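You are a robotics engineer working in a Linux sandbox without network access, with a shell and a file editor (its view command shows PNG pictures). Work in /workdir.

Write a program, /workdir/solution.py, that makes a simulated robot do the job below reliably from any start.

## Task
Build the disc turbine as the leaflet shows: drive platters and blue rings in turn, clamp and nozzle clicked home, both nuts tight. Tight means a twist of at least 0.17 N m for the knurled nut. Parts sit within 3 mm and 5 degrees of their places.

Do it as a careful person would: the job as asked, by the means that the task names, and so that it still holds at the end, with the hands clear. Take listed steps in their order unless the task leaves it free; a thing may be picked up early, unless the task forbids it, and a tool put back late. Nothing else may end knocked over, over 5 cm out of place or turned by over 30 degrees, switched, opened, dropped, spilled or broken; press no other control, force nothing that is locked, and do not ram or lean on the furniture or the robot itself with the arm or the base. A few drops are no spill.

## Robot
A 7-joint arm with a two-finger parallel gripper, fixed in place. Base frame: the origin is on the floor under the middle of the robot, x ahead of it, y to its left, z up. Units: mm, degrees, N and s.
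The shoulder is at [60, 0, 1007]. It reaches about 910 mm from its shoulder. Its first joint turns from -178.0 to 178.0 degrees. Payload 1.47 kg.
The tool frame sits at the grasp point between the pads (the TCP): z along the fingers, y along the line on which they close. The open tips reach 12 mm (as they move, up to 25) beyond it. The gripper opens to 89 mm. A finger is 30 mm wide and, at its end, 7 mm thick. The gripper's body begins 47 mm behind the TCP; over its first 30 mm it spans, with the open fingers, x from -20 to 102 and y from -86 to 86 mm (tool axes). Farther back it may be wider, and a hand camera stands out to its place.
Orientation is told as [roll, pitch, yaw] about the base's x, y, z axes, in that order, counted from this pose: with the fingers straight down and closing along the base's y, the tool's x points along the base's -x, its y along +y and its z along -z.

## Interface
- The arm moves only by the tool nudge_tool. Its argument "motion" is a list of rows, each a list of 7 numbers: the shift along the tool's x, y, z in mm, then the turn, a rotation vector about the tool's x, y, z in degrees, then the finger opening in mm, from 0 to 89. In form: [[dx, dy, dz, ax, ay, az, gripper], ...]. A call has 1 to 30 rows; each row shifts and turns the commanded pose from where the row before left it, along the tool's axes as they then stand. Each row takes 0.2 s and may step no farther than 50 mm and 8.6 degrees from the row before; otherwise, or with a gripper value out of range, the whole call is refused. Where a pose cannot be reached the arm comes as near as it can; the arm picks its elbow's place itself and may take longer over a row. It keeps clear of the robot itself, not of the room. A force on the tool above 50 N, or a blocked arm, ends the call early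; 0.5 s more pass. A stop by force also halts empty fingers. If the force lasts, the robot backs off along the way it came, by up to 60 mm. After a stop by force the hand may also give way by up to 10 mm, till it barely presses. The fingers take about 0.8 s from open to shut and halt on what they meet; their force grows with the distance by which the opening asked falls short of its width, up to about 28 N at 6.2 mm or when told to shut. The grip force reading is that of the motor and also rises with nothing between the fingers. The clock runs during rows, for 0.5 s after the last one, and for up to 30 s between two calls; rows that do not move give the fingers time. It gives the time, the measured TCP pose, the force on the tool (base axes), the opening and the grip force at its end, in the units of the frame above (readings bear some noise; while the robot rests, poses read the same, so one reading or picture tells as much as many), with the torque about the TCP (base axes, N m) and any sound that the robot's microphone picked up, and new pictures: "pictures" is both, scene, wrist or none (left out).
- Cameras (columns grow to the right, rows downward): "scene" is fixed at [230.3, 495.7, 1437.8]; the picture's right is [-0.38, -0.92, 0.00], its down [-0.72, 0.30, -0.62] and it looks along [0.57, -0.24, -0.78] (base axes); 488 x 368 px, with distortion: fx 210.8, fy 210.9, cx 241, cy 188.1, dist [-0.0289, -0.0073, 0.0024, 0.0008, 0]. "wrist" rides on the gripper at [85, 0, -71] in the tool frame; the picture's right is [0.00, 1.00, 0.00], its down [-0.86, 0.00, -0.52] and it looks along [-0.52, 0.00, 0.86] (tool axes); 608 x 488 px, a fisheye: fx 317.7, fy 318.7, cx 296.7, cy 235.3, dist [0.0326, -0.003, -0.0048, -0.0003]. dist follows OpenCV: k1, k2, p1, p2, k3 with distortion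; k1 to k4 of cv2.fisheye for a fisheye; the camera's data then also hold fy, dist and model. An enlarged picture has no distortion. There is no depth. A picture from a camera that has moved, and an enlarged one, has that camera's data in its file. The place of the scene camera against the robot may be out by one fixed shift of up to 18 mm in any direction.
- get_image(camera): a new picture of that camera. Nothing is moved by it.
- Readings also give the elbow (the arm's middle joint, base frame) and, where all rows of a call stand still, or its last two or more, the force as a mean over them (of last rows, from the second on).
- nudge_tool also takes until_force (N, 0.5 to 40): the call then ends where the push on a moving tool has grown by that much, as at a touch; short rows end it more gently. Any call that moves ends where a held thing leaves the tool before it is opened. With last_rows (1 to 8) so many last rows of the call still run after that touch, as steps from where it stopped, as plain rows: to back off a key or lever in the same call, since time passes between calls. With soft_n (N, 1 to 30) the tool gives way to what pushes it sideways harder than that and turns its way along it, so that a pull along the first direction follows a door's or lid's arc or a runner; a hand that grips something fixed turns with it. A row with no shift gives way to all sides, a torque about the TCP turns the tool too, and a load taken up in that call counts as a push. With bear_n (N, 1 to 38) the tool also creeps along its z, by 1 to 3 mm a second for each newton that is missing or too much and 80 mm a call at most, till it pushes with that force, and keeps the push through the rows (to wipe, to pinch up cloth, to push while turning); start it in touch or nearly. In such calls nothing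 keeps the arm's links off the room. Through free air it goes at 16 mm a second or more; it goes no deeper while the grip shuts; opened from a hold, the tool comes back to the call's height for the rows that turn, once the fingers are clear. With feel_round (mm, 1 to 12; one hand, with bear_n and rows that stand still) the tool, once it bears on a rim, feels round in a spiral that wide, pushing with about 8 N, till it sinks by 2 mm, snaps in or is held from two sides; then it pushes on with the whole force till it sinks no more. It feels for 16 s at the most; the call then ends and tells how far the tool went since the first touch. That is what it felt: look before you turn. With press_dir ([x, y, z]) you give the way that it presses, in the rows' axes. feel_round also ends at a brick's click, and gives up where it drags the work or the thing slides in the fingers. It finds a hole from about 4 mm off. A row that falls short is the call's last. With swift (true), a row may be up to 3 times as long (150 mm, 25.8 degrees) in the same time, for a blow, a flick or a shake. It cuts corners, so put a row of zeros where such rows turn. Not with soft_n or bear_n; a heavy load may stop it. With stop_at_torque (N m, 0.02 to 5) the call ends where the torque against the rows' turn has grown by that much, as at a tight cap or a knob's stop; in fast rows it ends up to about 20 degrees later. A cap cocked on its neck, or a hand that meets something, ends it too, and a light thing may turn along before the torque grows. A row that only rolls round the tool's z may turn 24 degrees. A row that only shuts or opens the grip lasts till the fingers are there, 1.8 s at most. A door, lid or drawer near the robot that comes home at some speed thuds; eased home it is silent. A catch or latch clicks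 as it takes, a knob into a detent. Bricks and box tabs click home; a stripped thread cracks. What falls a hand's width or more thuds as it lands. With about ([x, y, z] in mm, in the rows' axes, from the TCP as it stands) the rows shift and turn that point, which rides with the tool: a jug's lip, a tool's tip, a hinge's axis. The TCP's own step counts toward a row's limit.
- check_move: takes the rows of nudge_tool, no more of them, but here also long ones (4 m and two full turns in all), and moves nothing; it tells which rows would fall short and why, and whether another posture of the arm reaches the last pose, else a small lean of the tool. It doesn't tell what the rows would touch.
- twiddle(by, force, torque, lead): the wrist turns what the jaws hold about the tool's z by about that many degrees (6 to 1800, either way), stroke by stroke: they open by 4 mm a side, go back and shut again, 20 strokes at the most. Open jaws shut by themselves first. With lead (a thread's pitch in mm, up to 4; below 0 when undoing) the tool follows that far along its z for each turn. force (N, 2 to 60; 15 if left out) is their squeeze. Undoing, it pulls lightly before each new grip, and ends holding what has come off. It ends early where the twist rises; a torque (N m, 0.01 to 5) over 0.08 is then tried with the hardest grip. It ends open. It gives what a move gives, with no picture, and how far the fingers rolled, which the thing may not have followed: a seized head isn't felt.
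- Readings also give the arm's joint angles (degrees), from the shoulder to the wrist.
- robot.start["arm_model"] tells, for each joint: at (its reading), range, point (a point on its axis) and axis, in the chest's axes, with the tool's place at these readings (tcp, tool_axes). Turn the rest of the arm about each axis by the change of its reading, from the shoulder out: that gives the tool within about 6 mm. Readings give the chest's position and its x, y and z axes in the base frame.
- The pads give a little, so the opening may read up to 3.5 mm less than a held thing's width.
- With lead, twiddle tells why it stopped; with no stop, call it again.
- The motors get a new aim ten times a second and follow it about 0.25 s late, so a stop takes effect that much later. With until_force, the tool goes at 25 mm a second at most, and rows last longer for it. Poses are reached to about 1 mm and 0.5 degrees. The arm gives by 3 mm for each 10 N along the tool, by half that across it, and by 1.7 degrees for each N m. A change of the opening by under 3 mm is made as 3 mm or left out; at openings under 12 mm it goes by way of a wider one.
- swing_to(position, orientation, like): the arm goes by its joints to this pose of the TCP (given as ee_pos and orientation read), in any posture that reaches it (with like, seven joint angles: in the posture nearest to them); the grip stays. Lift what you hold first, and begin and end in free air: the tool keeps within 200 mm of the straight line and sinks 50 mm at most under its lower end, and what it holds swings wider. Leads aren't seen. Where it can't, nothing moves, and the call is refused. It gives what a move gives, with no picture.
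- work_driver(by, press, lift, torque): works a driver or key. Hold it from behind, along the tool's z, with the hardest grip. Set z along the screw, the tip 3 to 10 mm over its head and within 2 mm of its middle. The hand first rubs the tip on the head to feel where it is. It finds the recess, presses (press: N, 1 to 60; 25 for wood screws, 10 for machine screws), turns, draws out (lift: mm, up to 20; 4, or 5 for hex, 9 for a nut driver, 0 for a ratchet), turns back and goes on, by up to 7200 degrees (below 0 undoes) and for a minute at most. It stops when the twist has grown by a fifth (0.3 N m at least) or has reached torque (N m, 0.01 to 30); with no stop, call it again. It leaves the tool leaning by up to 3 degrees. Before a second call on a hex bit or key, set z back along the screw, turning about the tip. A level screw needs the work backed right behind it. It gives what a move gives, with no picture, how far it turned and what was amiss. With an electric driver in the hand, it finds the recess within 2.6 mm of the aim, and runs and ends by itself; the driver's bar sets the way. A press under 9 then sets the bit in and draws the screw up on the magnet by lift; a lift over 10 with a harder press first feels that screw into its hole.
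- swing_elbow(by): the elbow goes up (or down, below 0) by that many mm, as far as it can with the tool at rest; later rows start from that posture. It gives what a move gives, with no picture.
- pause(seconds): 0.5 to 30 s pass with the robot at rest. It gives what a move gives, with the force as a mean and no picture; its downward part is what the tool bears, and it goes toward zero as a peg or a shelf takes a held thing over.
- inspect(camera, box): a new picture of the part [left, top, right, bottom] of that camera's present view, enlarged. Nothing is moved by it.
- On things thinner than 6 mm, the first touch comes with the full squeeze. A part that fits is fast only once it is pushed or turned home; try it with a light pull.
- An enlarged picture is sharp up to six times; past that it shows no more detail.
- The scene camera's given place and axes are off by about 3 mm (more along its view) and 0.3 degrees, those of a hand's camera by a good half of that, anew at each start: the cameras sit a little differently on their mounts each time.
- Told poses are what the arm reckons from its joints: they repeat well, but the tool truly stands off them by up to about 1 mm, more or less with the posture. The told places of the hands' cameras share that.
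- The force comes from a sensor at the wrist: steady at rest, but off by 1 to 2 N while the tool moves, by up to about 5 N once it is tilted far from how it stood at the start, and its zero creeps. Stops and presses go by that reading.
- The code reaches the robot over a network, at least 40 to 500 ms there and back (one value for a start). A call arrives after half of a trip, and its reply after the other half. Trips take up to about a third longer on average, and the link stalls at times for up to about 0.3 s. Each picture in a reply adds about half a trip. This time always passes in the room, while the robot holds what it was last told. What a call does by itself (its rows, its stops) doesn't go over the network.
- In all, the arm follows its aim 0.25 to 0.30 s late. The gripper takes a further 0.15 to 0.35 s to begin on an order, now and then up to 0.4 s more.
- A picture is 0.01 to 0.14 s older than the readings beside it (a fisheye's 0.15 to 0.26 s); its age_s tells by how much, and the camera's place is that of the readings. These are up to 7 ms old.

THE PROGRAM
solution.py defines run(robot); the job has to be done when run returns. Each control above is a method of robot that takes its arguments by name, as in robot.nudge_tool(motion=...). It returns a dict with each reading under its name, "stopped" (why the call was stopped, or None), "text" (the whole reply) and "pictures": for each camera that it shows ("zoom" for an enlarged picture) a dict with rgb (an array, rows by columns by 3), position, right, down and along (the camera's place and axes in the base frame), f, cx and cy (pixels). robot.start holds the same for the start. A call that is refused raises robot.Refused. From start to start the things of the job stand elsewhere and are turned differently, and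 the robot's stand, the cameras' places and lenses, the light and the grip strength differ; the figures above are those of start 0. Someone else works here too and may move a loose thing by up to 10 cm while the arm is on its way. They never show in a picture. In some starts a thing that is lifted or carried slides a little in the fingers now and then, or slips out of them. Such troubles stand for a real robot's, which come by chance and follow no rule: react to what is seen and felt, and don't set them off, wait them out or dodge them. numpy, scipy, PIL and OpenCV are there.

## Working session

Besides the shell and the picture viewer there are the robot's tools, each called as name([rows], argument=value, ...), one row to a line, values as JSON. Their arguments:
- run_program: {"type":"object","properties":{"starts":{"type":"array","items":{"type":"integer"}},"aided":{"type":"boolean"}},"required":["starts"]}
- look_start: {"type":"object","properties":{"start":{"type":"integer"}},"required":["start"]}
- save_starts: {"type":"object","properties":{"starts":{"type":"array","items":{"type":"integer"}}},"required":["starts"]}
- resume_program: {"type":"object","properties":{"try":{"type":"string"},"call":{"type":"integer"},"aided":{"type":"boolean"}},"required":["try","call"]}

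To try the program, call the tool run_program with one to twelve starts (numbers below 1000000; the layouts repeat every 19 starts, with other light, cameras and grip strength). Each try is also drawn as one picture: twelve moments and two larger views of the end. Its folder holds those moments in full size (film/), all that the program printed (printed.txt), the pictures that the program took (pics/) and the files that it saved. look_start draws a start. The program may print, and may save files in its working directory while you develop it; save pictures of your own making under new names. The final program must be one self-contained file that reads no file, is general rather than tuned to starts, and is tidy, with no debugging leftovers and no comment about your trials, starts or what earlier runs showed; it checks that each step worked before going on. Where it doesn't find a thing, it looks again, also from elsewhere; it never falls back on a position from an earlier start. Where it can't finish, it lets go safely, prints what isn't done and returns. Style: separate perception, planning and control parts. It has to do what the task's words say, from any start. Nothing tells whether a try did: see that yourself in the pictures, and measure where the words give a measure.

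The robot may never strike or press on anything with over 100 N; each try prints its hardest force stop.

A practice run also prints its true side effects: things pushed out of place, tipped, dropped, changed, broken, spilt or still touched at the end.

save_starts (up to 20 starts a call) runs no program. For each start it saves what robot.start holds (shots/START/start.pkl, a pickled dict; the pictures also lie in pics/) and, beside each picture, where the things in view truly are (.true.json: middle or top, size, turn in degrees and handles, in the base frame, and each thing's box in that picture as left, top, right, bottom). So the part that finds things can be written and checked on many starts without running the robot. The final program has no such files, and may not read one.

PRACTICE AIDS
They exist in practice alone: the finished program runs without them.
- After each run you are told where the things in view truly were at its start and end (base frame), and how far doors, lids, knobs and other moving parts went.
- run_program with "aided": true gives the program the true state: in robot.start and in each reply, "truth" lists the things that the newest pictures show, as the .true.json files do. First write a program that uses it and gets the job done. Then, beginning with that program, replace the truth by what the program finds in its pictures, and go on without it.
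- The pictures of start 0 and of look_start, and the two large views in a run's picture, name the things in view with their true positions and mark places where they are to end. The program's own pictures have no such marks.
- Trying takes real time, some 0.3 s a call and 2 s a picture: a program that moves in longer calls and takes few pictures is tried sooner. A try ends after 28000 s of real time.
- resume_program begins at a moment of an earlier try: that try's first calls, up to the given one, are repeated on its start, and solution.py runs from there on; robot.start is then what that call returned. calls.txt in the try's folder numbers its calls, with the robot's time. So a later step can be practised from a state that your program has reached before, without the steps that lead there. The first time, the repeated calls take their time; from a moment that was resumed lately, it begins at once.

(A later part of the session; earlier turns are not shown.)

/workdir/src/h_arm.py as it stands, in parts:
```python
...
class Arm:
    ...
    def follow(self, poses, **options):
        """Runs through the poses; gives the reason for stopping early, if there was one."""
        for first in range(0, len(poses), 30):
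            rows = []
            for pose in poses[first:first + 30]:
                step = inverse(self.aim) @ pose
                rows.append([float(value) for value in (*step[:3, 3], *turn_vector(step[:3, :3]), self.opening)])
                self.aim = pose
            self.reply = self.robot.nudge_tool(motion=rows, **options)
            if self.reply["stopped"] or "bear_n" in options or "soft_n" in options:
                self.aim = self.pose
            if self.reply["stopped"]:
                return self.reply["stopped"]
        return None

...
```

```bash
cd /workdir; sed -e 's/mean force: \[[^]]*\]//; s/; the commanded pose now lies.*//; s/the force on the tool changed by as much as was asked/FORCE/; s/nudge_tool//; s/ T=\[[^]]*\]//' -e "s/'motion': //; s/'until_force'/uf/" runs/008_start0/printed.txt | grep -v 'inspect$\|get_image$' | head -120 | cut -c1-200
```

```text
#1 swing_to {'position': [304.7, -424.35, 980.0], 'orientation': [0.0, 10.0, -150.0], 'like': [-60.0, 0.0, 0.0, 110.0, 0.0, 70.0, -90.0]} t=3.6 p=[304.5, -424.6, 980.0] o=[-0.1, 9.9, -149.9] F=[0.5, 0
#2  {5} t=5.2 p=[304.7, -424.3, 949.9] o=[-0.1, 10.0, -149.9] F=[0.3, 0.4, 0.4] w=88.8 g=0.0 J=[-52, 5, -12, 114, 12, 62, -101] 
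#4  {8} t=7.8 p=[435.5, -315.1, 949.9] o=[-0.2, 9.9, -130.0] F=[0.1, 0.4, 0.1] w=88.8 g=0.1 J=[-42, 5, -3, 114, 12, 62, -100] 
#6  {8} t=10.3 p=[520.4, -167.2, 949.7] o=[-0.2, 9.8, -110.3] F=[0.1, 0.3, 0.2] w=88.8 g=0.1 J=[-30, 5, 6, 114, 10, 62, -98] 
#8  {8} t=12.7 p=[549.6, 0.6, 950.2] o=[-0.1, 10.2, -90.2] F=[0.2, 0.5, -0.1] w=88.8 g=0.0 J=[-19, 5, 16, 114, 10, 62, -98] 
#10  {8} t=15.2 p=[520.4, 167.8, 950.1] o=[-0.1, 10.1, -70.0] F=[-0.3, 0.1, 0.0] w=88.8 g=0.0 J=[-8, 6, 25, 114, 9, 62, -98] 
#12  {8} t=17.6 p=[435.8, 315.5, 950.2] o=[-0.1, 10.0, -50.3] F=[-0.4, 0.0, 0.1] w=88.8 g=0.1 J=[3, 6, 34, 114, 7, 62, -96] 
#14  {8} t=20.1 p=[305.6, 425.3, 950.6] o=[-0.2, 10.0, -30.2] F=[-0.5, 0.0, -0.1] w=88.8 g=0.1 J=[14, 8, 44, 113, 5, 62, -95] 
#16  {8} t=22.5 p=[145.5, 483.2, 951.1] o=[-0.1, 9.8, -9.9] F=[-0.6, -0.2, -0.2] w=88.8 g=0.1 J=[22, 9, 57, 114, 2, 62, -93] 
#18  {8} t=25.0 p=[-25.0, 483.6, 950.9] o=[0.1, 10.2, 9.9] F=[-0.3, -0.2, -0.3] w=88.8 g=0.1 J=[34, 12, 65, 114, 0, 61, -91] 
#20  {16} t=43.8 p=[449.2, 298.1, 981.3] o=[0.2, 0.0, -52.7] F=[-0.1, 0.2, -0.1] w=88.8 g=0.1 J=[3, 4, 35, 111, -2, 66, -88] 
#21 swing_to {'position': [448.94, 297.64, 980.0], 'orientation': [0.0, 0.0, -52.6], 'like': [37.4, 0.0, 0.0, 110.0, 0.0, 70.0, -90.0]} t=45.3 p=[448.5, 298.0, 980.4] o=[0.1, 0.1, -52.6] F=[-0.1, 0.2,
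#22  {10} t=48.0 p=[423.1, 277.5, 874.8] o=[0.1, 0.1, -7.7] F=[0.2, 0.1, -0.1] w=88.8 g=0.0 J=[33, 5, 5, 128, 0, 48, -135] 
     fit base score 0.72 at [422.91 277.9  737.69] yaw 137.4 tilt 0.0 change [-0.09  0.1  -0.31  0.01  0.01  0.72]
#24  {15} t=52.0 p=[423.5, 277.7, 875.0] o=[0.0, 0.0, -92.6] F=[0.0, 0.0, -0.1] w=88.8 g=0.1 J=[35, 5, 2, 128, 0, 48, -50] 
     fit base score 0.65 at [423.79 276.36 737.67] yaw 137.3 tilt 0.0 change [ 0.79 -1.45 -0.33  0.    0.    0.56]
#26  {17} t=56.4 p=[422.8, 278.1, 875.2] o=[0.0, 0.0, 167.5] F=[0.2, -0.1, 0.1] w=88.8 g=0.0 J=[38, 5, 0, 128, 0, 48, 50] 
     fit base score 0.65 at [421.87 275.41 737.9 ] yaw 137.5 tilt 0.0 change [-1.14 -2.38 -0.09 -0.02 -0.01  0.78]
#28  {15} t=60.4 p=[422.8, 278.1, 875.3] o=[0.0, 0.0, 82.4] F=[0.2, 0.4, -0.1] w=88.8 g=0.0 J=[40, 4, -2, 128, 0, 48, 135] 
     fit base score 0.60 at [421.16 277.12 737.53] yaw 137.5 tilt 0.0 change [-1.83 -0.68 -0.47 -0.01  0.    0.77]
     mount [-1.15  0.38 -2.07] [-0.15 -0.04 -0.03] base [422.43 276.68 740.  ] 137.46
#30  {6} t=62.7 p=[397.7, 249.5, 871.3] o=[-0.1, 0.0, 81.5] F=[0.2, 0.2, 0.1] w=13.7 g=0.1 J=[39, -2, -3, 136, 0, 46, 135] 
#31  {8} t=65.0 p=[397.3, 249.7, 789.4] o=[-0.1, 0.0, 81.5] F=[0.3, 0.1, 0.2] w=13.7 g=0.1 J=[45, 9, -8, 139, 2, 31, 133] 
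#32  {17, uf: 3.0} t=68.1 p=[397.3, 249.0, 780.0] o=[-0.1, 0.0, 81.5] F=[0.0, 0.1, 0.5] w=13.7 g=0.1 J=[45, 11, -8, 140, 3, 30, 133] stopped in row 13: FORCE
#33  {8} t=70.4 p=[397.3, 250.2, 871.5] o=[-0.1, 0.0, 81.5] F=[0.1, 0.1, -0.2] w=13.7 g=0.0 J=[45, -2, -8, 136, 0, 46, 135] 
     mount [-1.15 -0.27 -0.99] [-0.15 -0.04 -0.03] base [422.43 276.68 738.74] 137.46
== hub
#34  {11} t=74.0 p=[303.2, 237.2, 879.0] o=[0.0, 0.0, 134.1] F=[0.2, 0.1, 0.0] w=36.8 g=0.1 J=[51, -18, -6, 151, -3, 47, 92] 
     fit hub score 0.82 at [302.44 235.26 739.26] yaw -0.0 tilt 0.0 change [-0.55 -0.9   1.26 -0.    0.   -0.  ]
#36  {7} t=76.5 p=[302.6, 235.9, 812.2] o=[0.0, 0.0, 134.1] F=[-0.1, 0.0, 0.0] w=36.8 g=0.1 J=[50, -8, -6, 155, -2, 33, 91] 
     fit hub score 0.79 at [302.45 235.36 739.1 ] yaw -0.0 tilt 0.0 change [ 0.    0.1  -0.16 -0.    0.   -0.  ]
#38  {12, uf: 6.0} t=79.8 p=[302.4, 236.0, 775.7] o=[0.0, 0.0, 134.1] F=[0.3, 0.2, 0.2] w=36.8 g=0.1 J=[50, -1, -6, 156, 0, 25, 90] 
#39  {1} t=81.1 p=[302.5, 236.1, 776.0] o=[-0.1, 0.0, 134.1] F=[0.4, 0.3, 0.5] w=24.1 g=28.1 J=[50, -1, -6, 156, 0, 25, 90] 
#40  {15} t=84.7 p=[303.1, 236.2, 879.8] o=[0.0, 0.0, 134.1] F=[-0.1, 0.1, -0.6] w=24.1 g=28.0 J=[52, -18, -8, 151, -3, 47, 93] 
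#41  {10} t=87.4 p=[423.2, 277.4, 878.7] o=[0.0, -0.1, 111.6] F=[-0.3, 0.1, -0.4] w=24.1 g=27.5 J=[47, 4, -9, 128, 1, 48, 105] 
     fit hub score 0.76 at [423.25 277.2  842.18] yaw -22.5 tilt 0.2 change [-0.23  0.   -0.08 -0.13 -0.01  0.  ]
     fit base score 0.82 at [422.34 276.78 738.65] yaw 137.4 tilt 0.0 change [-0.09  0.1  -0.08 -0.    0.   -0.01]
#44  {7} t=90.3 p=[422.3, 277.8, 837.1] o=[0.0, -0.1, 111.6] F=[-0.1, 0.1, -0.1] w=24.1 g=28.2 J=[46, 9, -9, 130, 2, 42, 104] 
#45  {6} t=92.1 p=[422.5, 277.9, 832.3] o=[0.0, -0.1, 111.6] F=[0.2, 0.3, -0.2] w=24.1 g=27.5 J=[46, 9, -9, 130, 2, 41, 104] 
#46  {8, uf: 4.0} t=94.7 p=[422.5, 277.6, 826.7] o=[0.0, -0.1, 111.6] F=[-0.7, -0.2, 0.3] w=24.1 g=28.0 J=[46, 10, -9, 130, 2, 40, 104] stopped in row 8: FORCE
   short by [ 0.31  0.59 32.03]
#47  {1} t=95.9 p=[422.5, 277.6, 826.7] o=[0.0, -0.1, 111.6] F=[0.1, 0.1, 0.2] w=35.6 g=0.0 J=[46, 10, -9, 130, 2, 40, 104] 
#48  {7} t=98.0 p=[422.3, 277.5, 878.7] o=[0.0, -0.1, 111.6] F=[-0.2, 0.0, -0.2] w=35.6 g=0.0 J=[46, 4, -9, 128, 1, 48, 105] 
     fit hub score 0.77 at [421.92 276.65 758.  ] yaw -22.6 tilt 0.1 change [-0.39 -0.12 -0.15 -0.02  0.09 -0.  ]
== platter 1
#50  {30} t=106.0 p=[256.2, 384.5, 878.7] o=[0.1, -0.3, -20.9] F=[0.1, 0.2, -0.1] w=77.2 g=0.1 J=[52, 0, 11, 133, 0, 47, -96] 
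#51  {10} t=108.6 p=[211.8, 397.6, 878.9] o=[-0.2, -0.1, 33.9] F=[-0.1, 0.2, -0.1] w=77.2 g=0.1 J=[54, -1, 15, 134, 0, 47, -145] 
     fit platter score 0.88 at [211.72 396.05 760.42] yaw -0.0 tilt 0.0 change [ 0.39 -0.8   2.2   0.   -0.    0.  ]
#53  {8} t=111.3 p=[211.9, 396.7, 792.7] o=[-0.2, -0.1, 33.9] F=[-0.2, 0.1, 0.2] w=77.2 g=0.2 J=[60, 10, 9, 138, -3, 32, -142] 
     fit platter score 0.82 at [211.61 395.88 760.38] yaw -0.0 tilt 0.0 change [-0.12 -0.17 -0.03  0.   -0.    0.01]
#55  {6, uf: 6.0} t=113.4 p=[211.8, 396.7, 777.2] o=[-0.2, -0.1, 33.9] F=[0.0, 0.2, 0.1] w=77.2 g=0.1 J=[60, 12, 9, 138, -4, 30, -142] 
#56  {1} t=115.4 p=[211.7, 396.4, 777.7] o=[-0.1, 0.1, 34.0] F=[0.0, 0.0, 0.3] w=64.0 g=28.0 J=[60, 12, 9, 138, -4, 30, -142] 
#57  {15} t=119.1 p=[211.5, 396.3, 878.9] o=[0.0, 0.1, 34.0] F=[0.0, 0.1, -0.2] w=64.0 g=27.5 J=[58, -2, 11, 134, 0, 47, -145] 
#58  {15} t=122.8 p=[422.8, 276.8, 879.5] o=[-0.3, -0.2, 1.4] F=[0.0, 0.2, -0.1] w=64.0 g=27.9 J=[41, 4, -3, 128, 0, 48, -144] 
     fit platter score 0.79 at [422.96 276.93 861.58] yaw -32.5 tilt 1.1 change [-0.74  0.21  1.1  -0.86 -0.7   0.02]
     fit base score 0.77 at [422.32 276.93 738.43] yaw 137.5 tilt 0.0 change [-0.02  0.15 -0.23 -0.   -0.    0.03]
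#61  {9} t=126.1 p=[422.0, 277.7, 815.6] o=[-1.0, 0.3, 1.4] F=[-0.1, -0.1, 0.0] w=64.0 g=27.7 J=[40, 12, -2, 130, 0, 39, -144] 
#62  {6} t=127.9 p=[422.1, 277.7, 810.8] o=[-1.0, 0.3, 1.4] F=[0.0, 0.2, 0.0] w=64.0 g=28.0 J=[40, 12, -2, 130, 0, 39, -144] 
#63  {8, uf: 4.0} t=130.2 p=[422.0, 276.8, 803.6] o=[-1.0, 0.3, 1.4] F=[-0.1, 0.2, -0.2] w=64.0 g=28.0 J=[40, 13, -2, 130, 0, 37, -144] 
#64  {9, uf: 6.0} t=132.6 p=[422.2, 276.3, 781.5] o=[-1.0, 0.5, 1.3] F=[0.0, 0.2, -0.1] w=64.0 g=28.2 J=[43, 16, -5, 131, 2, 34, -145] 
#65  {6, uf: 4.0} t=134.6 p=[422.6, 276.6, 779.7] o=[-1.0, 0.5, 1.3] F=[-0.2, -0.2, 0.8] w=64.0 g=27.8 J=[43, 16, -5, 131, 2, 34, -145] stopped in row 6: FORCE
   short by [ 0.2  -0.44 -0.15]
#66  {1} t=135.8 p=[422.5, 276.6, 779.7] o=[-1.0, 0.5, 1.3] F=[0.0, -0.1, 0.3] w=76.8 g=0.2 J=[43, 16, -5, 131, 2, 34, -145] 
#67  {9} t=138.3 p=[421.9, 277.5, 878.7] o=[-1.0, 0.5, 1.3] F=[0.0, 0.0, -0.3] w=76.8 g=0.0 J=[42, 5, -5, 127, 0, 50, -144] 
     fit platter score 0.82 at [422.31 276.36 762.63] yaw -32.5 tilt 0.1 change [-0.01 -0.56  0.71 -0.06 -0.01  0.  ]
== ring 1
#69  {17} t=143.4 p=[472.5, 89.0, 878.4] o=[-0.2, 0.0, -97.8] F=[-0.3, 0.2, -0.3] w=45.6 g=0.0 J=[28, -2, -16, 135, -1, 47, -70] 
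     fit ring score 0.82 at [471.83  87.91 757.33] yaw -0.0 tilt 0.0 change [-0.79 -0.75  1.41 -0.    0.    0.  ]
#71  {8} t=146.0 p=[471.3, 88.4, 795.5] o=[-0.2, 0.0, -97.8] F=[0.0, 0.2, 0.1] w=45.6 g=0.2 J=[28, 9, -15, 139, 4, 33, -73] 
     fit ring score 0.76 at [471.69  88.17 757.34] yaw -0.0 tilt 0.0 change [-0.14  0.26  0.01 -0.   -0.   -0.  ]
#73  {6, uf: 6.0} t=148.1 p=[471.0, 88.6, 781.4] o=[-0.2, 0.0, -97.8] F=[0.0, 0.1, 0.0] w=45.6 g=0.1 J=[27, 11, -15, 139, 6, 31, -74] 
#74  {1} t=150.1 p=[471.0, 88.6, 781.6] o=[-0.2, 0.0, -97.8] F=[-0.1, -0.1, 0.2] w=33.5 g=28.2 J=[27, 11, -15, 139, 6, 31, -74] 
#75  {15} t=153.8 p=[471.1, 88.6, 878.4] o=[-0.2, 0.0, -97.8] F=[0.1, 0.1, 0.0] w=33.5 g=28.2 J=[27, -2, -15, 135, -1, 47, -70] 
#76  {13} t=157.1 p=[421.4, 277.3, 877.9] o=[-0.4, 0.1, -40.3] F=[0.4, -0.2, -0.2] w=33.5 g=28.9 J=[38, 4, -1, 127, 0, 49, -102] 
     fit ring score 0.73 at [422.09 276.95 853.22] yaw 57.5 tilt 0.2 change [-0.46  0.34  0.61 -0.39 -0.26 -0.01]
     fit base score 0.72 at [422.52 276.8  738.55] yaw 137.4 tilt 0.0 change [ 0.2  -0.12  0.12 -0.01  0.   -0.05]
#79  {8} t=160.1 p=[420.9, 277.6, 821.6] o=[-0.6, 0.2, -40.3] F=[0.1, 0.1, 0.1] w=33.5 g=28.1 J=[44, 11, -6, 130, 2, 40, -104] 
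#80  {6} t=161.9 p=[421.3, 278.0, 816.4] o=[-0.6, 0.2, -40.3] F=[0.1, 0.2, 0.1] w=33.5 g=27.7 J=[44, 11, -6, 130, 2, 39, -104] 
#81  {8, uf: 4.0} t=164.2 p=[421.2, 277.5, 809.2] o=[-0.6, 0.2, -40.3] F=[0.0, 0.0, 0.1] w=33.5 g=28.3 J=[43, 12, -6, 131, 2, 38, -104] 
#82  {8, uf: 6.0} t=166.4 p=[421.3, 277.3, 789.7] o=[-0.6, 0.2, -40.3] F=[-0.1, -0.2, 0.1] w=33.5 g=27.6 J=[43, 15, -6, 131, 2, 35, -104] 
#83  {6, uf: 4.0} t=167.8 p=[421.5, 277.3, 789.5] o=[-0.6, 0.2, -40.3] F=[0.0, -0.2, 0.7] w=33.5 g=27.7 J=[43, 15, -6, 131, 2, 35, -104] stopped in row 4: FORCE
   short by [-0.43  0.11  0.98]
#84  {1} t=169.1 p=[421.5, 277.3, 789.5] o=[-0.6, 0.2, -40.3] F=[0.0, 0.1, -0.2] w=45.6 g=0.0 J=[43, 15, -6, 131, 2, 35, -104] 
#85  {9} t=171.5 p=[421.5, 277.2, 878.5] o=[-0.6, 0.2, -40.3] F=[0.0, 0.0, -0.4] w=45.6 g=0.0 J=[42, 4, -5, 127, 0, 49, -103] 
     fit ring score 0.84 at [422.3  276.82 764.12] yaw 57.4 tilt 0.0 change [-0.22  0.01  0.28 -0.02 -0.03 -0.  ]
== platter 2
#87  {10} t=175.1 p=[308.3, 367.1, 878.4] o=[-0.2, 0.1, 0.9] F=[0.0, 0.0, 0.0] w=76.4 g=0.0 J=[50, 2, 6, 130, 0, 48, -125] 
     fit platter score 0.83 at [308.99 365.52 760.58] yaw 0.0 tilt 0.0 change [ 0.93 -1.15  0.2   0.   -0.    0.  ]
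#89  {8} t=177.8 p=[309.3, 365.5, 792.6] o=[-0.2, 0.1, 0.8] F=[0.0, 0.1, 0.2] w=76.4 g=0.0 J=[50, 12, 6, 134, -2, 34, -123] 
     fit platter score 0.79 at [308.63 365.46 760.33] yaw 0.0 tilt 0.0 change [-0.35 -0.06 -0.25 -0.   -0.   -0.01]
#91  {6, uf: 6.0} t=179.9 p=[308.7, 365.8, 777.2] o=[-0.2, 0.1, 0.8] F=[-0.3, 0.1, 0.3] w=76.4 g=0.0 J=[50, 15, 6, 134, -3, 31, -123] 
#92  {1} t=181.7 p=[308.7, 365.8, 777.5] o=[-0.2, 0.1, 0.8] F=[-0.2, 0.1, 0.2] w=64.7 g=27.9 J=[50, 14, 6, 134, -3, 31, -123] 
#93  {15} t=185.3 p=[308.8, 365.6, 878.5] o=[-0.2, 0.1, 0.8] F=[-0.1, 0.0, -0.2] w=64.7 g=28.0 J=[48, 2, 8, 130, 0, 48, -125] 
#94  {10} t=188.0 p=[422.7, 276.5, 878.1] o=[-0.2, 0.2, -1.6] F=[-0.1, 0.2, -0.4] w=64.7 g=28.1 J=[38, 4, 0, 127, 0, 49, -141] 
     fit platter score 0.78 at [422.6  276.64 860.67] yaw -2.4 tilt 0.5 change [ 0.01  0.19  0.57 -0.53 -0.18  0.  ]
     fit base score 0.81 at [422.42 276.81 738.53] yaw 137.5 tilt 0.0 change [-0.09  0.   -0.02 -0.   -0.    0.03]
#97  {9} t=191.2 p=[422.5, 276.2, 814.1] o=[-1.0, 0.3, -1.7] F=[-0.2, 0.0, 0.0] w=64.7 g=27.2 J=[42, 12, -5, 130, 1, 39, -141] 
#98  {6} t=193.1 p=[422.6, 276.3, 809.9] o=[-1.0, 0.3, -1.7] F=[0.0, 0.0, -0.2] w=64.7 g=27.7 J=[42, 12, -5, 130, 1, 38, -141] 
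#99  {8, uf: 4.0} t=195.3 p=[422.2, 276.7, 802.5] o=[-1.0, 0.3, -1.7] F=[-0.1, 0.2, -0.1] w=64.7 g=28.2 J=[42, 13, -5, 130, 1, 37, -141] 
#100  {7, uf: 6.0} t=197.4 p=[422.1, 276.7, 786.8] o=[-1.0, 0.3, -1.7] F=[0.0, 0.0, -0.3] w=64.7 g=28.4 J=[42, 15, -4, 131, 1, 35, -141] 
#101  {6, uf: 4.0} t=199.2 p=[422.3, 276.8, 785.2] o=[-0.8, 0.2, -1.7] F=[-1.7, -0.6, 7.1] w=64.7 g=27.8 J=[42, 16, -4, 131, 1, 34, -142] 
   short by [-0.26 -0.04 -0.06]
#102  {1} t=200.7 p=[421.8, 275.7, 782.1] o=[-0.8, 0.2, -1.7] F=[0.1, 0.1, -0.3] w=76.8 g=0.0 J=[42, 16, -4, 131, 1, 34, -142] 
#103  {9} t=203.1 p=[422.1, 275.7, 878.3] o=[-0.8, 0.2, -1.7] F=[0.1, 0.1, -0.3] w=76.8 g=0.0 J=[41, 4, -4, 127, 0, 49, -141] 
     fit platter score 0.82 at [422.   276.52 768.12] yaw -2.5 tilt 0.1 change [-0.42 -0.29  0.3  -0.11 -0.01 -0.  ]
== ring 2
#105  {30} t=210.7 p=[493.8, 171.0, 878.2] o=[-0.1, 0.0, 129.9] F=[0.0, 0.1, 0.0] w=45.6 g=0.2 J=[38, 6, -17, 126, 2, 49, 70] 
#106  {13} t=214.0 p=[511.6, 130.3, 878.1] o=[0.0, 0.0, 51.2] F=[0.0, 0.0, 0.2] w=45.6 g=0.1 J=[46, 8, -30, 125, 5, 49, 141] 
     fit ring score 0.86 at [510.76 130.85 757.36] yaw -0.0 tilt 0.0 change [-1.24 -0.45  1.24  0.   -0.   -0.  ]
#108  {8} t=216.5 p=[510.4, 129.6, 795.6] o=[0.0, 0.1, 51.2] F=[0.0, 0.2, 0.0] w=45.6 g=0.1 J=[43, 18, -27, 128, 13, 37, 135] 
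     fit ring score 0.83 at [511.14 130.76 757.39] yaw -0.0 tilt 0.0 change [ 0.38 -0.08  0.03 -0.    0.   -0.  ]
#110  {6, uf: 6.0} t=218.6 p=[510.3, 129.9, 780.7] o=[0.0, 0.1, 51.2] F=[0.0, 0.0, -0.1] w=45.6 g=0.1 J=[42, 20, -26, 128, 15, 35, 134] 
#111  {1} t=220.6 p=[510.2, 129.9, 780.8] o=[0.0, 0.0, 51.2] F=[0.0, 0.0, -0.1] w=34.1 g=27.7 J=[42, 20, -26, 128, 15, 35, 134] 
#112  {15} t=224.2 p=[510.6, 130.1, 877.8] o=[0.0, 0.0, 51.2] F=[-0.3, 0.1, -0.3] w=34.1 g=27.4 J=[45, 7, -29, 125, 5, 49, 141] 
#113  {11} t=227.2 p=[421.9, 274.5, 877.6] o=[0.2, 0.1, 98.7] F=[0.0, -0.1, -0.1] w=34.1 g=27.4 J=[53, 4, -16, 128, 2, 48, 117] 
     fit ring score 0.76 at [421.92 276.21 853.17] yaw 47.5 tilt 0.8 change [-0.47 -0.36  1.12  0.07 -0.76  0.  ]
     fit base score 0.79 at [422.34 276.71 738.6 ] yaw 137.5 tilt 0.0 change [-0.08 -0.1   0.07 -0.    0.   -0.  ]
#116  {8} t=230.1 p=[422.0, 274.3, 821.2] o=[0.1, 0.8, 98.7] F=[0.0, 0.1, 0.0] w=34.1 g=27.8 J=[53, 11, -15, 130, 3, 40, 116] 
#117  {6} t=231.9 p=[422.0, 274.6, 815.6] o=[0.1, 0.8, 98.7] F=[0.1, 0.3, 0.3] w=34.1 g=28.3 J=[53, 12, -15, 131, 4, 39, 116] 
#118  {8, uf: 4.0} t=234.2 p=[421.9, 275.2, 809.6] o=[0.0, 0.7, 98.7] F=[1.1, 1.8, 0.3] w=34.1 g=27.4 J=[52, 12, -15, 131, 4, 38, 116] 
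```

View /workdir/runs/008_start0/film.png

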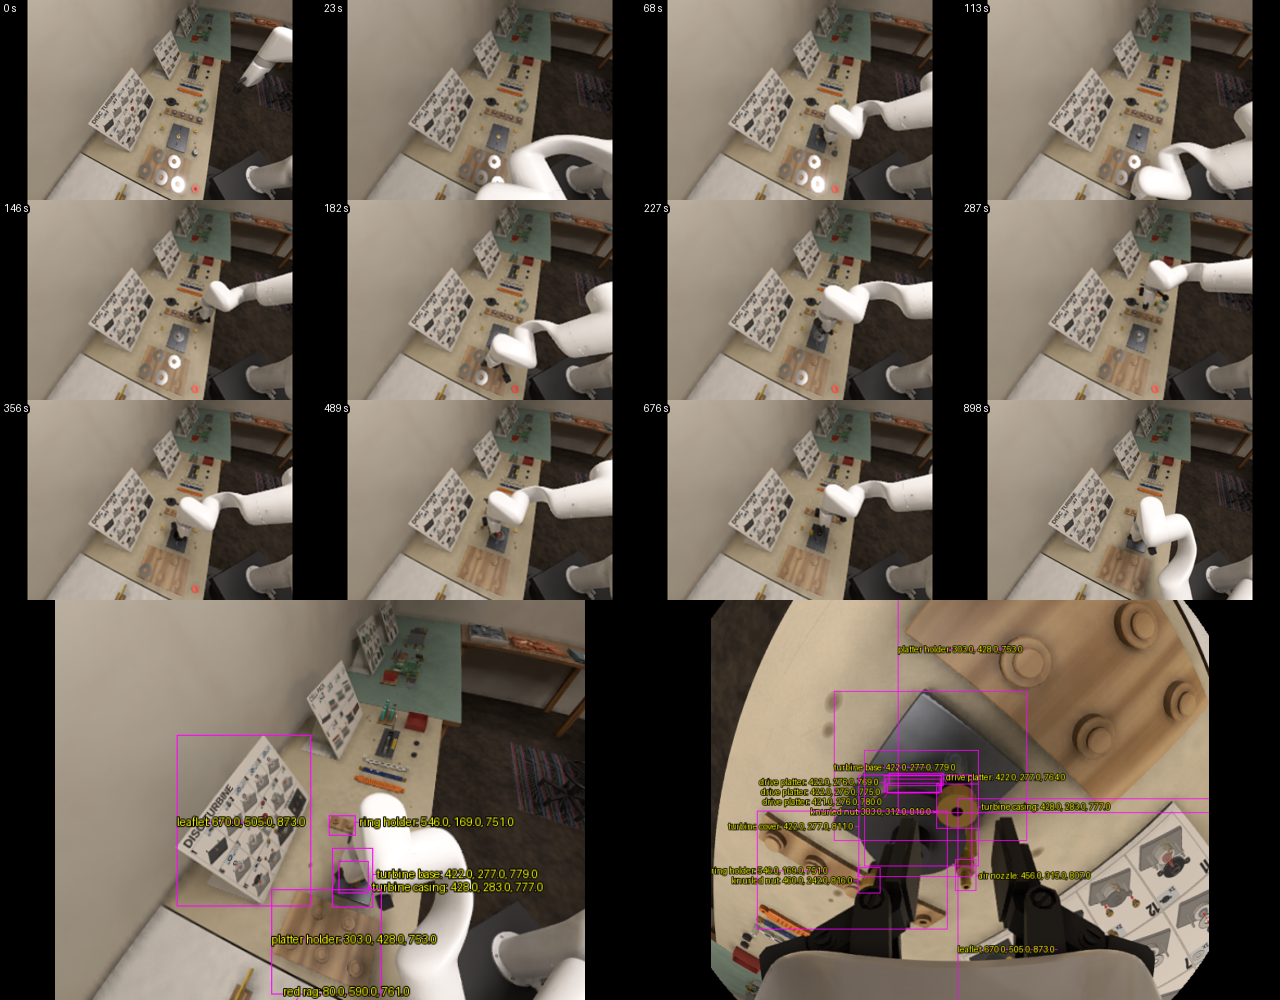

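```bash
cd /workdir && cat > dev/log.sh <<'E'
#!/bin/bash
sed -e 's/mean force: \[[^]]*\]//; s/; the commanded pose now lies on the row.s line, as far along as the tool got//; s/the force on the tool changed by as much as was asked/FORCE/; s/nudge_tool//; s/ T=\[[^]]*\]//' -e "s/'motion': //; s/'until_force'/uf/; s/, /,/g; s/ g=[0-9.]*//; s/  */ /g" $1/printed.txt | grep -v 'inspect$\|get_image$'
E
chmod +x dev/log.sh; dev/log.sh runs/008_start0 | sed 's/ J=\[[^]]*\]//' | sed -n '/== ring 2/,/== clamp/p' | grep '==\|short\|uf: 4'; dev/log.sh runs/008_start0 | sed 's/ J=\[[^]]*\]//' | sed -n '/== clamp/,/== nut 2/p'
```

```text
== ring 2
#118 {8,uf: 4.0} t=234.2 p=[421.9,275.2,809.6] o=[0.0,0.7,98.7] F=[1.1,1.8,0.3] w=34.1 
#120 {6,uf: 4.0} t=237.5 p=[422.1,275.0,795.2] o=[0.1,0.8,98.7] F=[0.7,1.4,1.2] w=34.1 stopped in row 4: FORCE
 short by [-0.12 -0.33 1.05]
== platter 3
#136 {8,uf: 4.0} t=266.1 p=[421.7,274.8,802.0] o=[-1.0,0.6,92.7] F=[0.4,1.1,-0.6] w=64.7 
#138 {6,uf: 4.0} t=269.4 p=[421.7,274.7,790.4] o=[-1.0,0.6,92.7] F=[0.0,0.4,0.6] w=64.7 stopped in row 6: FORCE
 short by [-0.34 -0.94 -0.21]
== ring 3
#154 {8,uf: 4.0} t=296.4 p=[422.7,275.9,812.1] o=[0.5,0.7,92.3] F=[0.4,2.2,1.2] w=33.5 
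#156 {6,uf: 4.0} t=299.9 p=[422.7,275.6,800.9] o=[0.6,0.8,92.2] F=[-0.2,1.3,1.3] w=32.8 stopped in row 6: FORCE
 short by [ 0.26 -0.68 0.35]
== platter 4
#172 {8,uf: 4.0} t=327.2 p=[421.8,276.5,804.4] o=[-0.2,0.1,112.1] F=[-0.4,0.3,0.0] w=64.7 
#174 {6,uf: 4.0} t=330.1 p=[421.9,275.9,797.6] o=[-0.2,0.1,112.1] F=[0.2,0.2,0.2] w=64.7 stopped in row 6: FORCE
 short by [-0.28 -0.8 -0.67]
== ring 4
#190 {8,uf: 4.0} t=358.1 p=[421.7,277.2,810.4] o=[-0.1,1.0,79.7] F=[-0.1,0.2,0.0] w=33.5 
#192 {6,uf: 4.0} t=361.0 p=[421.8,277.2,806.6] o=[-0.1,1.0,79.7] F=[0.0,0.0,0.9] w=33.5 stopped in row 6: FORCE
 short by [-0.3 0.3 -0.6]
== platter 5
#208 {8,uf: 4.0} t=389.5 p=[422.1,276.3,801.5] o=[-0.5,0.8,110.4] F=[0.1,0.0,0.3] w=64.7 
#209 {4,uf: 4.0} t=390.9 p=[422.2,276.5,801.4] o=[-0.4,0.8,110.4] F=[0.0,-0.1,1.1] w=64.7 stopped in row 4: FORCE
 short by [-0.21 0.09 0.15]
== clamp
== clamp
#213 {12} t=398.2 p=[160.2,325.2,877.6] o=[-0.1,0.0,147.8] F=[0.0,0.1,-0.1] w=44.5 
 fit clamp score 0.90 at [160.42 324.9 739.01] yaw -0.0 tilt 0.0 change [ 0.15 -0.69 2.14 0. 0. 0. ]
#215 {8} t=400.9 p=[161.3,324.5,784.6] o=[-0.1,0.0,147.8] F=[0.2,0.2,0.1] w=44.5 
 fit clamp score 0.90 at [160.55 324.77 739.57] yaw -0.0 tilt 0.0 change [ 0.13 -0.13 0.55 -0. 0. 0. ]
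#217 {7,uf: 6.0} t=403.2 p=[161.2,324.8,766.9] o=[0.0,0.0,147.8] F=[-0.2,-0.2,-0.1] w=44.5 
#218 {1} t=404.6 p=[161.0,324.6,767.7] o=[-0.1,0.0,147.8] F=[0.0,0.1,0.0] w=32.8 
#219 {16} t=408.5 p=[160.6,324.2,877.5] o=[-0.1,0.0,147.8] F=[-0.2,0.3,-0.2] w=32.8 
#220 {17} t=412.6 p=[423.1,275.7,878.5] o=[-0.1,0.1,105.2] F=[0.1,0.2,-0.3] w=32.8 
 fit clamp score 0.79 at [422.98 276.46 849.76] yaw -42.6 tilt 0.1 change [-0.26 -0.04 1.41 -0.14 -0.23 -0. ]
 fit base score 0.78 at [422.34 276.75 738.47] yaw 137.5 tilt 0.0 change [-0.03 0.17 -0.2 -0. 0. 0.03]
#223 {8} t=415.7 p=[422.8,275.7,828.4] o=[-0.1,0.1,105.2] F=[-0.1,0.3,0.1] w=32.8 
#224 {6} t=417.5 p=[423.5,276.3,823.3] o=[-0.1,0.1,105.2] F=[0.0,0.2,0.0] w=32.8 
#225 {8,uf: 4.0} t=419.5 p=[423.3,276.0,819.9] o=[-0.1,0.1,105.2] F=[-0.5,-0.3,0.0] w=32.8 stopped in row 7: FORCE
 short by [ 0.86 -0.08 4.18]
#226 {14,uf: 27.0} t=423.0 p=[423.5,276.6,817.8] o=[-0.3,-0.1,105.3] F=[-4.5,-3.1,18.0] w=32.8 
 short by [1.06 0.52 2.08]
#227 {5} t=424.6 p=[423.0,276.3,818.6] o=[-0.7,0.1,105.2] F=[-0.1,-0.2,-0.4] w=32.4 
#228 {1} t=425.9 p=[422.9,276.3,818.5] o=[-0.7,0.1,105.2] F=[-0.2,-0.2,-0.1] w=44.5 
#229 {8} t=428.1 p=[421.2,275.6,879.7] o=[-0.2,0.1,105.2] F=[-0.2,0.0,-0.3] w=44.5 
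 fit clamp score 0.91 at [421.89 276.41 788.45] yaw -42.5 tilt 0.2 change [-0.45 -0.36 1.48 0.02 0.19 -0. ]
== casing
#231 {13} t=431.7 p=[557.3,3.9,880.8] o=[-0.1,0.0,85.2] F=[0.0,0.1,-0.2] w=88.8 
 fit casing score 0.47 at [556.12 4.07 739.35] yaw 129.9 tilt 0.0 change [-1.14 -0.09 1.45 -0. 0. 0.11]
#233 {7} t=434.1 p=[556.6,3.7,812.0] o=[0.0,0.0,85.2] F=[0.1,0.0,0.1] w=88.8 
 fit casing score 0.44 at [556.08 3.89 739.32] yaw 129.8 tilt 0.0 change [-0.03 -0.18 -0.04 0. 0. -0.09]
#235 {11,uf: 6.0} t=437.3 p=[556.9,4.2,778.7] o=[0.0,0.0,85.2] F=[0.0,0.0,0.1] w=88.8 
#236 {1} t=439.1 p=[556.7,4.3,779.0] o=[0.0,0.0,85.2] F=[-0.1,-0.1,0.0] w=80.0 
#237 {15} t=442.7 p=[556.1,3.5,880.3] o=[-0.1,0.0,85.2] F=[0.0,0.2,-1.2] w=80.0 
#238 {17} t=446.8 p=[422.0,277.0,879.6] o=[-0.1,0.0,93.1] F=[0.0,-0.2,-1.2] w=80.0 
 fit casing score 0.42 at [422.29 276.32 840.09] yaw 137.6 tilt 0.2 change [ 0.27 -0.17 0.13 0.03 0.1 0.05]
 fit base score 0.70 at [422.31 276.98 738.55] yaw 137.4 tilt 0.0 change [-0.03 0.23 0.07 -0. 0. -0.03]
#241 {5} t=449.5 p=[421.5,277.0,866.2] o=[-0.1,0.0,93.1] F=[-0.1,0.0,-0.8] w=80.0 
#242 {6} t=451.4 p=[421.7,277.2,861.3] o=[-0.1,0.0,93.1] F=[0.1,0.0,-0.9] w=80.0 
#243 {8,uf: 4.0} t=453.6 p=[422.1,277.4,854.2] o=[0.0,0.0,93.1] F=[0.0,0.1,-0.9] w=80.0 
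#244 {23,uf: 6.0} t=458.9 p=[422.4,277.2,796.9] o=[-0.1,0.0,93.1] F=[-0.1,0.0,-0.9] w=80.0 
#245 {6,uf: 4.0} t=460.9 p=[422.4,277.2,793.9] o=[0.0,0.0,93.1] F=[0.2,-0.2,-0.1] w=80.0 stopped in row 6: FORCE
 short by [ 0.27 -0.41 -0.16]
#246 {1} t=462.4 p=[422.4,277.2,793.9] o=[0.0,0.0,93.1] F=[0.1,-0.1,0.1] w=88.8 
#247 {9} t=464.9 p=[421.6,277.7,879.2] o=[-0.1,-0.1,92.9] F=[0.0,0.1,-0.2] w=88.8 
 fit casing score 0.51 at [422.38 276.89 754.22] yaw 137.8 tilt 0.2 change [ 0.13 -0.12 -0.32 0.06 0.16 0.38]
== nozzle
#249 {10} t=468.0 p=[613.4,315.1,879.9] o=[-0.1,-0.4,80.7] F=[0.0,0.1,0.0] w=26.0 
 fit nozzle score 0.68 at [613.33 315.69 739.09] yaw 18.2 tilt 0.0 change [-0.67 0.32 -0.88 0. -0. -2.58]
#251 {7} t=470.5 p=[613.1,315.7,806.8] o=[0.0,0.1,78.3] F=[0.2,-0.1,0.2] w=26.0 
 fit nozzle score 0.61 at [613.41 315.62 738.98] yaw 18.1 tilt 0.0 change [ 0.07 -0.07 -0.1 0. 0. -0.09]
#253 {10,uf: 6.0} t=473.5 p=[613.4,315.5,775.1] o=[0.0,0.1,78.3] F=[-0.2,0.1,0.2] w=26.0 
#254 {1} t=474.9 p=[613.3,315.5,775.0] o=[0.0,0.1,78.3] F=[-0.1,0.1,0.0] w=14.0 
#255 {15} t=478.6 p=[612.5,315.6,879.7] o=[0.0,0.1,78.3] F=[-0.2,0.2,-0.2] w=14.0 
#256 {11} t=481.4 p=[456.5,314.0,878.6] o=[0.1,0.1,77.8] F=[0.1,-0.1,-0.2] w=14.0 
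 fit nozzle score 0.54 at [456.62 314.61 842.79] yaw 17.7 tilt 0.2 change [-0.47 -0.07 -0.31 -0.1 -0.12 -0.09]
 fit base score 0.73 at [422.59 277.02 738.69] yaw 137.5 tilt 0.0 change [ 0.28 0.05 0.14 -0. -0. 0.04]
#259 {7} t=484.4 p=[455.9,314.0,843.7] o=[-0.4,0.2,77.3] F=[-0.1,-0.2,-0.1] w=14.0 
#260 {6} t=486.3 p=[456.3,314.2,838.8] o=[-0.4,0.2,77.3] F=[-0.2,0.1,-0.1] w=14.0 
#261 {8,uf: 4.0} t=488.6 p=[456.7,314.4,833.1] o=[-0.4,0.2,77.3] F=[-0.8,-0.3,3.1] w=14.0 
#262 {2,uf: 6.0} t=489.6 p=[456.8,314.4,832.3] o=[-0.5,0.1,77.3] F=[-1.2,0.0,5.4] w=14.0 
#263 {6,uf: 4.0} t=491.5 p=[456.4,314.4,830.5] o=[-0.4,0.2,77.3] F=[-0.2,0.5,0.4] w=14.0 stopped in row 6: FORCE
 short by [-0.44 0.26 3.42]
#264 {13,uf: 27.0} t=494.8 p=[457.8,315.4,825.3] o=[-0.1,-0.2,77.9] F=[-3.0,-1.6,13.2] w=14.0 heard: snap
 short by [ 0.96 1.26 -1.78]
#265 {5} t=496.4 p=[457.8,315.4,825.3] o=[0.0,-0.1,77.8] F=[0.2,0.4,0.4] w=14.0 
#266 {1} t=497.9 p=[457.8,315.3,825.2] o=[0.0,-0.1,78.3] F=[-0.1,-0.1,0.1] w=26.0 
#267 {7} t=499.9 p=[456.5,313.8,879.0] o=[0.0,-0.1,77.8] F=[0.0,0.1,-0.2] w=26.0 
 fit nozzle score 0.57 at [457. 314.66 790.98] yaw 18.4 tilt 2.4 change [ 0.19 0.61 -0.31 -2.12 0.98 0.92]
== cover
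#269 {12} t=503.4 p=[694.9,190.9,877.4] o=[0.2,0.2,51.9] F=[-0.1,0.3,-0.3] w=42.0 
 fit cover score 0.74 at [693.3 189.99 738.95] yaw 41.6 tilt 0.0 change [-1.6 -0.14 1.88 0. -0. 0.09]
#271 {8} t=506.1 p=[692.8,190.6,795.2] o=[0.2,0.1,51.9] F=[-0.2,0.2,-0.1] w=42.0 
 fit cover score 0.76 at [693.53 190. 739.27] yaw 41.6 tilt 0.0 change [ 0.23 0.02 0.32 0. -0. 0. ]
#273 {8,uf: 6.0} t=508.7 p=[693.1,190.7,771.6] o=[0.2,0.1,51.9] F=[0.0,-0.1,-0.1] w=42.0 
#274 {1} t=510.5 p=[693.2,190.7,771.8] o=[0.2,0.1,51.9] F=[0.0,0.0,0.0] w=29.6 
#275 {15} t=514.1 p=[693.1,190.7,878.2] o=[0.2,0.1,51.9] F=[0.1,0.0,-0.8] w=29.6 
#276 {17} t=518.2 p=[422.0,276.6,878.6] o=[0.1,-0.3,147.8] F=[0.1,-0.1,-0.5] w=29.6 
 fit cover score 0.72 at [422.45 276.55 845.89] yaw 137.6 tilt 0.4 change [ 0.36 -0.28 0.38 -0.15 -0.04 -0.13]
 fit base score 0.73 at [422.14 276.94 738.55] yaw 137.4 tilt 0.0 change [-0.45 -0.09 -0.13 0. 0. -0.04]
#279 {6} t=521.2 p=[420.7,276.7,858.3] o=[0.1,-0.3,147.8] F=[0.1,-0.2,-0.3] w=29.6 
#280 {6} t=523.0 p=[420.9,276.7,853.3] o=[0.1,-0.3,147.8] F=[-0.1,-0.2,-0.5] w=29.6 
#281 {8,uf: 4.0} t=525.3 p=[421.1,277.1,845.7] o=[0.1,-0.3,147.8] F=[0.2,0.1,-0.5] w=29.6 
#282 {5,uf: 6.0} t=526.9 p=[421.2,276.9,833.2] o=[0.1,-0.3,147.7] F=[0.5,0.3,-0.5] w=29.6 
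#283 {6,uf: 4.0} t=528.8 p=[421.6,277.1,832.0] o=[0.1,-0.2,147.8] F=[0.0,0.1,0.4] w=29.6 stopped in row 6: FORCE
 short by [ 0.12 -0.03 0.05]
#284 {1} t=530.0 p=[421.6,277.0,832.0] o=[0.1,-0.2,147.8] F=[-0.3,-0.1,0.2] w=41.6 
#285 {7} t=532.1 p=[420.5,277.0,879.1] o=[0.0,0.3,147.8] F=[0.1,-0.1,-0.3] w=41.6 
 fit cover score 0.75 at [421.77 276.33 799.02] yaw 137.8 tilt 0.1 change [-0.35 -0.62 -0.23 -0. 0.11 0.32]
== nut 1
#287 {13} t=536.0 p=[415.5,157.6,878.1] o=[-0.4,0.0,78.8] F=[0.0,0.1,0.1] w=35.6 
 fit nut score 0.69 at [415.09 157.22 739.42] yaw -0.0 tilt 0.0 change [-1.01 -0.38 1.96 -0. 0. -0. ]
#289 {8} t=538.5 p=[414.4,157.0,795.3] o=[-0.4,0.0,78.8] F=[0.1,-0.5,-0.1] w=35.6 
 fit nut score 0.80 at [415.23 157.02 739.35] yaw -0.0 tilt 0.0 change [ 0.15 -0.2 -0.07 -0. 0. 0. ]
#291 {8,uf: 6.0} t=541.0 p=[414.7,157.4,774.8] o=[-0.4,0.0,78.8] F=[0.1,-0.2,0.1] w=35.6 
#292 {1} t=542.5 p=[414.7,157.3,774.8] o=[-0.4,0.0,78.8] F=[0.1,-0.1,0.2] w=22.8 
#293 {15} t=546.1 p=[414.7,156.8,878.8] o=[-0.4,0.0,78.8] F=[0.0,-0.1,-0.6] w=22.8 
#294 {8} t=548.4 p=[459.6,241.7,878.8] o=[-0.5,0.0,105.9] F=[0.2,-0.2,-0.5] w=22.8 
 fit nut score 0.74 at [459.76 241.28 843.28] yaw 27.1 tilt 0.1 change [ 0.18 0.26 0.07 -0.04 0.01 0. ]
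 fit base score 0.65 at [422.2 276.72 738.7 ] yaw 137.4 tilt 0.0 change [ 0.06 -0.22 0.15 0. 0. -0.01]
#297 {6} t=551.1 p=[459.6,241.7,861.8] o=[-0.5,0.0,105.9] F=[-0.3,0.1,-0.6] w=22.8 
#298 {6} t=553.0 p=[460.1,241.9,856.7] o=[-0.5,0.0,105.9] F=[0.0,0.0,-0.1] w=22.8 
#299 {8,uf: 4.0} t=555.2 p=[459.8,241.8,849.0] o=[-0.5,0.0,105.9] F=[0.2,0.2,-0.6] w=22.8 
#300 {3,uf: 6.0} t=556.5 p=[460.2,241.5,846.8] o=[-0.5,0.0,105.9] F=[-0.1,-0.2,0.5] w=22.8 stopped in row 3: FORCE
 short by [-0.2 -0.5 5.88]
#301 twiddle {'by': 1800,'lead': 1.0,'torque': 0.25} t=616.1 p=[460.1,241.8,844.4] o=[-1.0,-0.5,55.8] F=[0.2,0.2,-0.1] w=34.8 | fingers rolled: 950.0 | strokes: 6
#302 twiddle {'by': 1800,'lead': 1.0,'torque': 0.25} t=675.8 p=[460.2,241.9,841.9] o=[-0.8,-0.1,55.3] F=[0.3,0.1,0.0] w=34.8 | fingers rolled: 900.0 | strokes: 6
#303 twiddle {'by': 1800,'lead': 1.0,'torque': 0.25} t=710.7 p=[460.1,241.7,840.8] o=[0.0,0.7,134.2] F=[-0.1,0.0,0.1] w=34.8 | fingers rolled: 309.0 | strokes: 4 | stopped: the twist at the wrist rose to the torque asked for
#304 {1} t=711.6 p=[460.0,241.7,840.8] o=[0.0,0.7,134.2] F=[-0.1,0.2,0.1] w=34.8 
#305 {8} t=713.8 p=[459.8,242.6,878.7] o=[-0.5,0.0,106.3] F=[0.2,0.4,-0.5] w=35.2 
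 fit nut score 0.67 at [460.69 240.49 805.93] yaw 27.4 tilt 0.4 change [ 0.16 -1.01 0.53 -0.36 -0.09 0. ]
== nut 2
```

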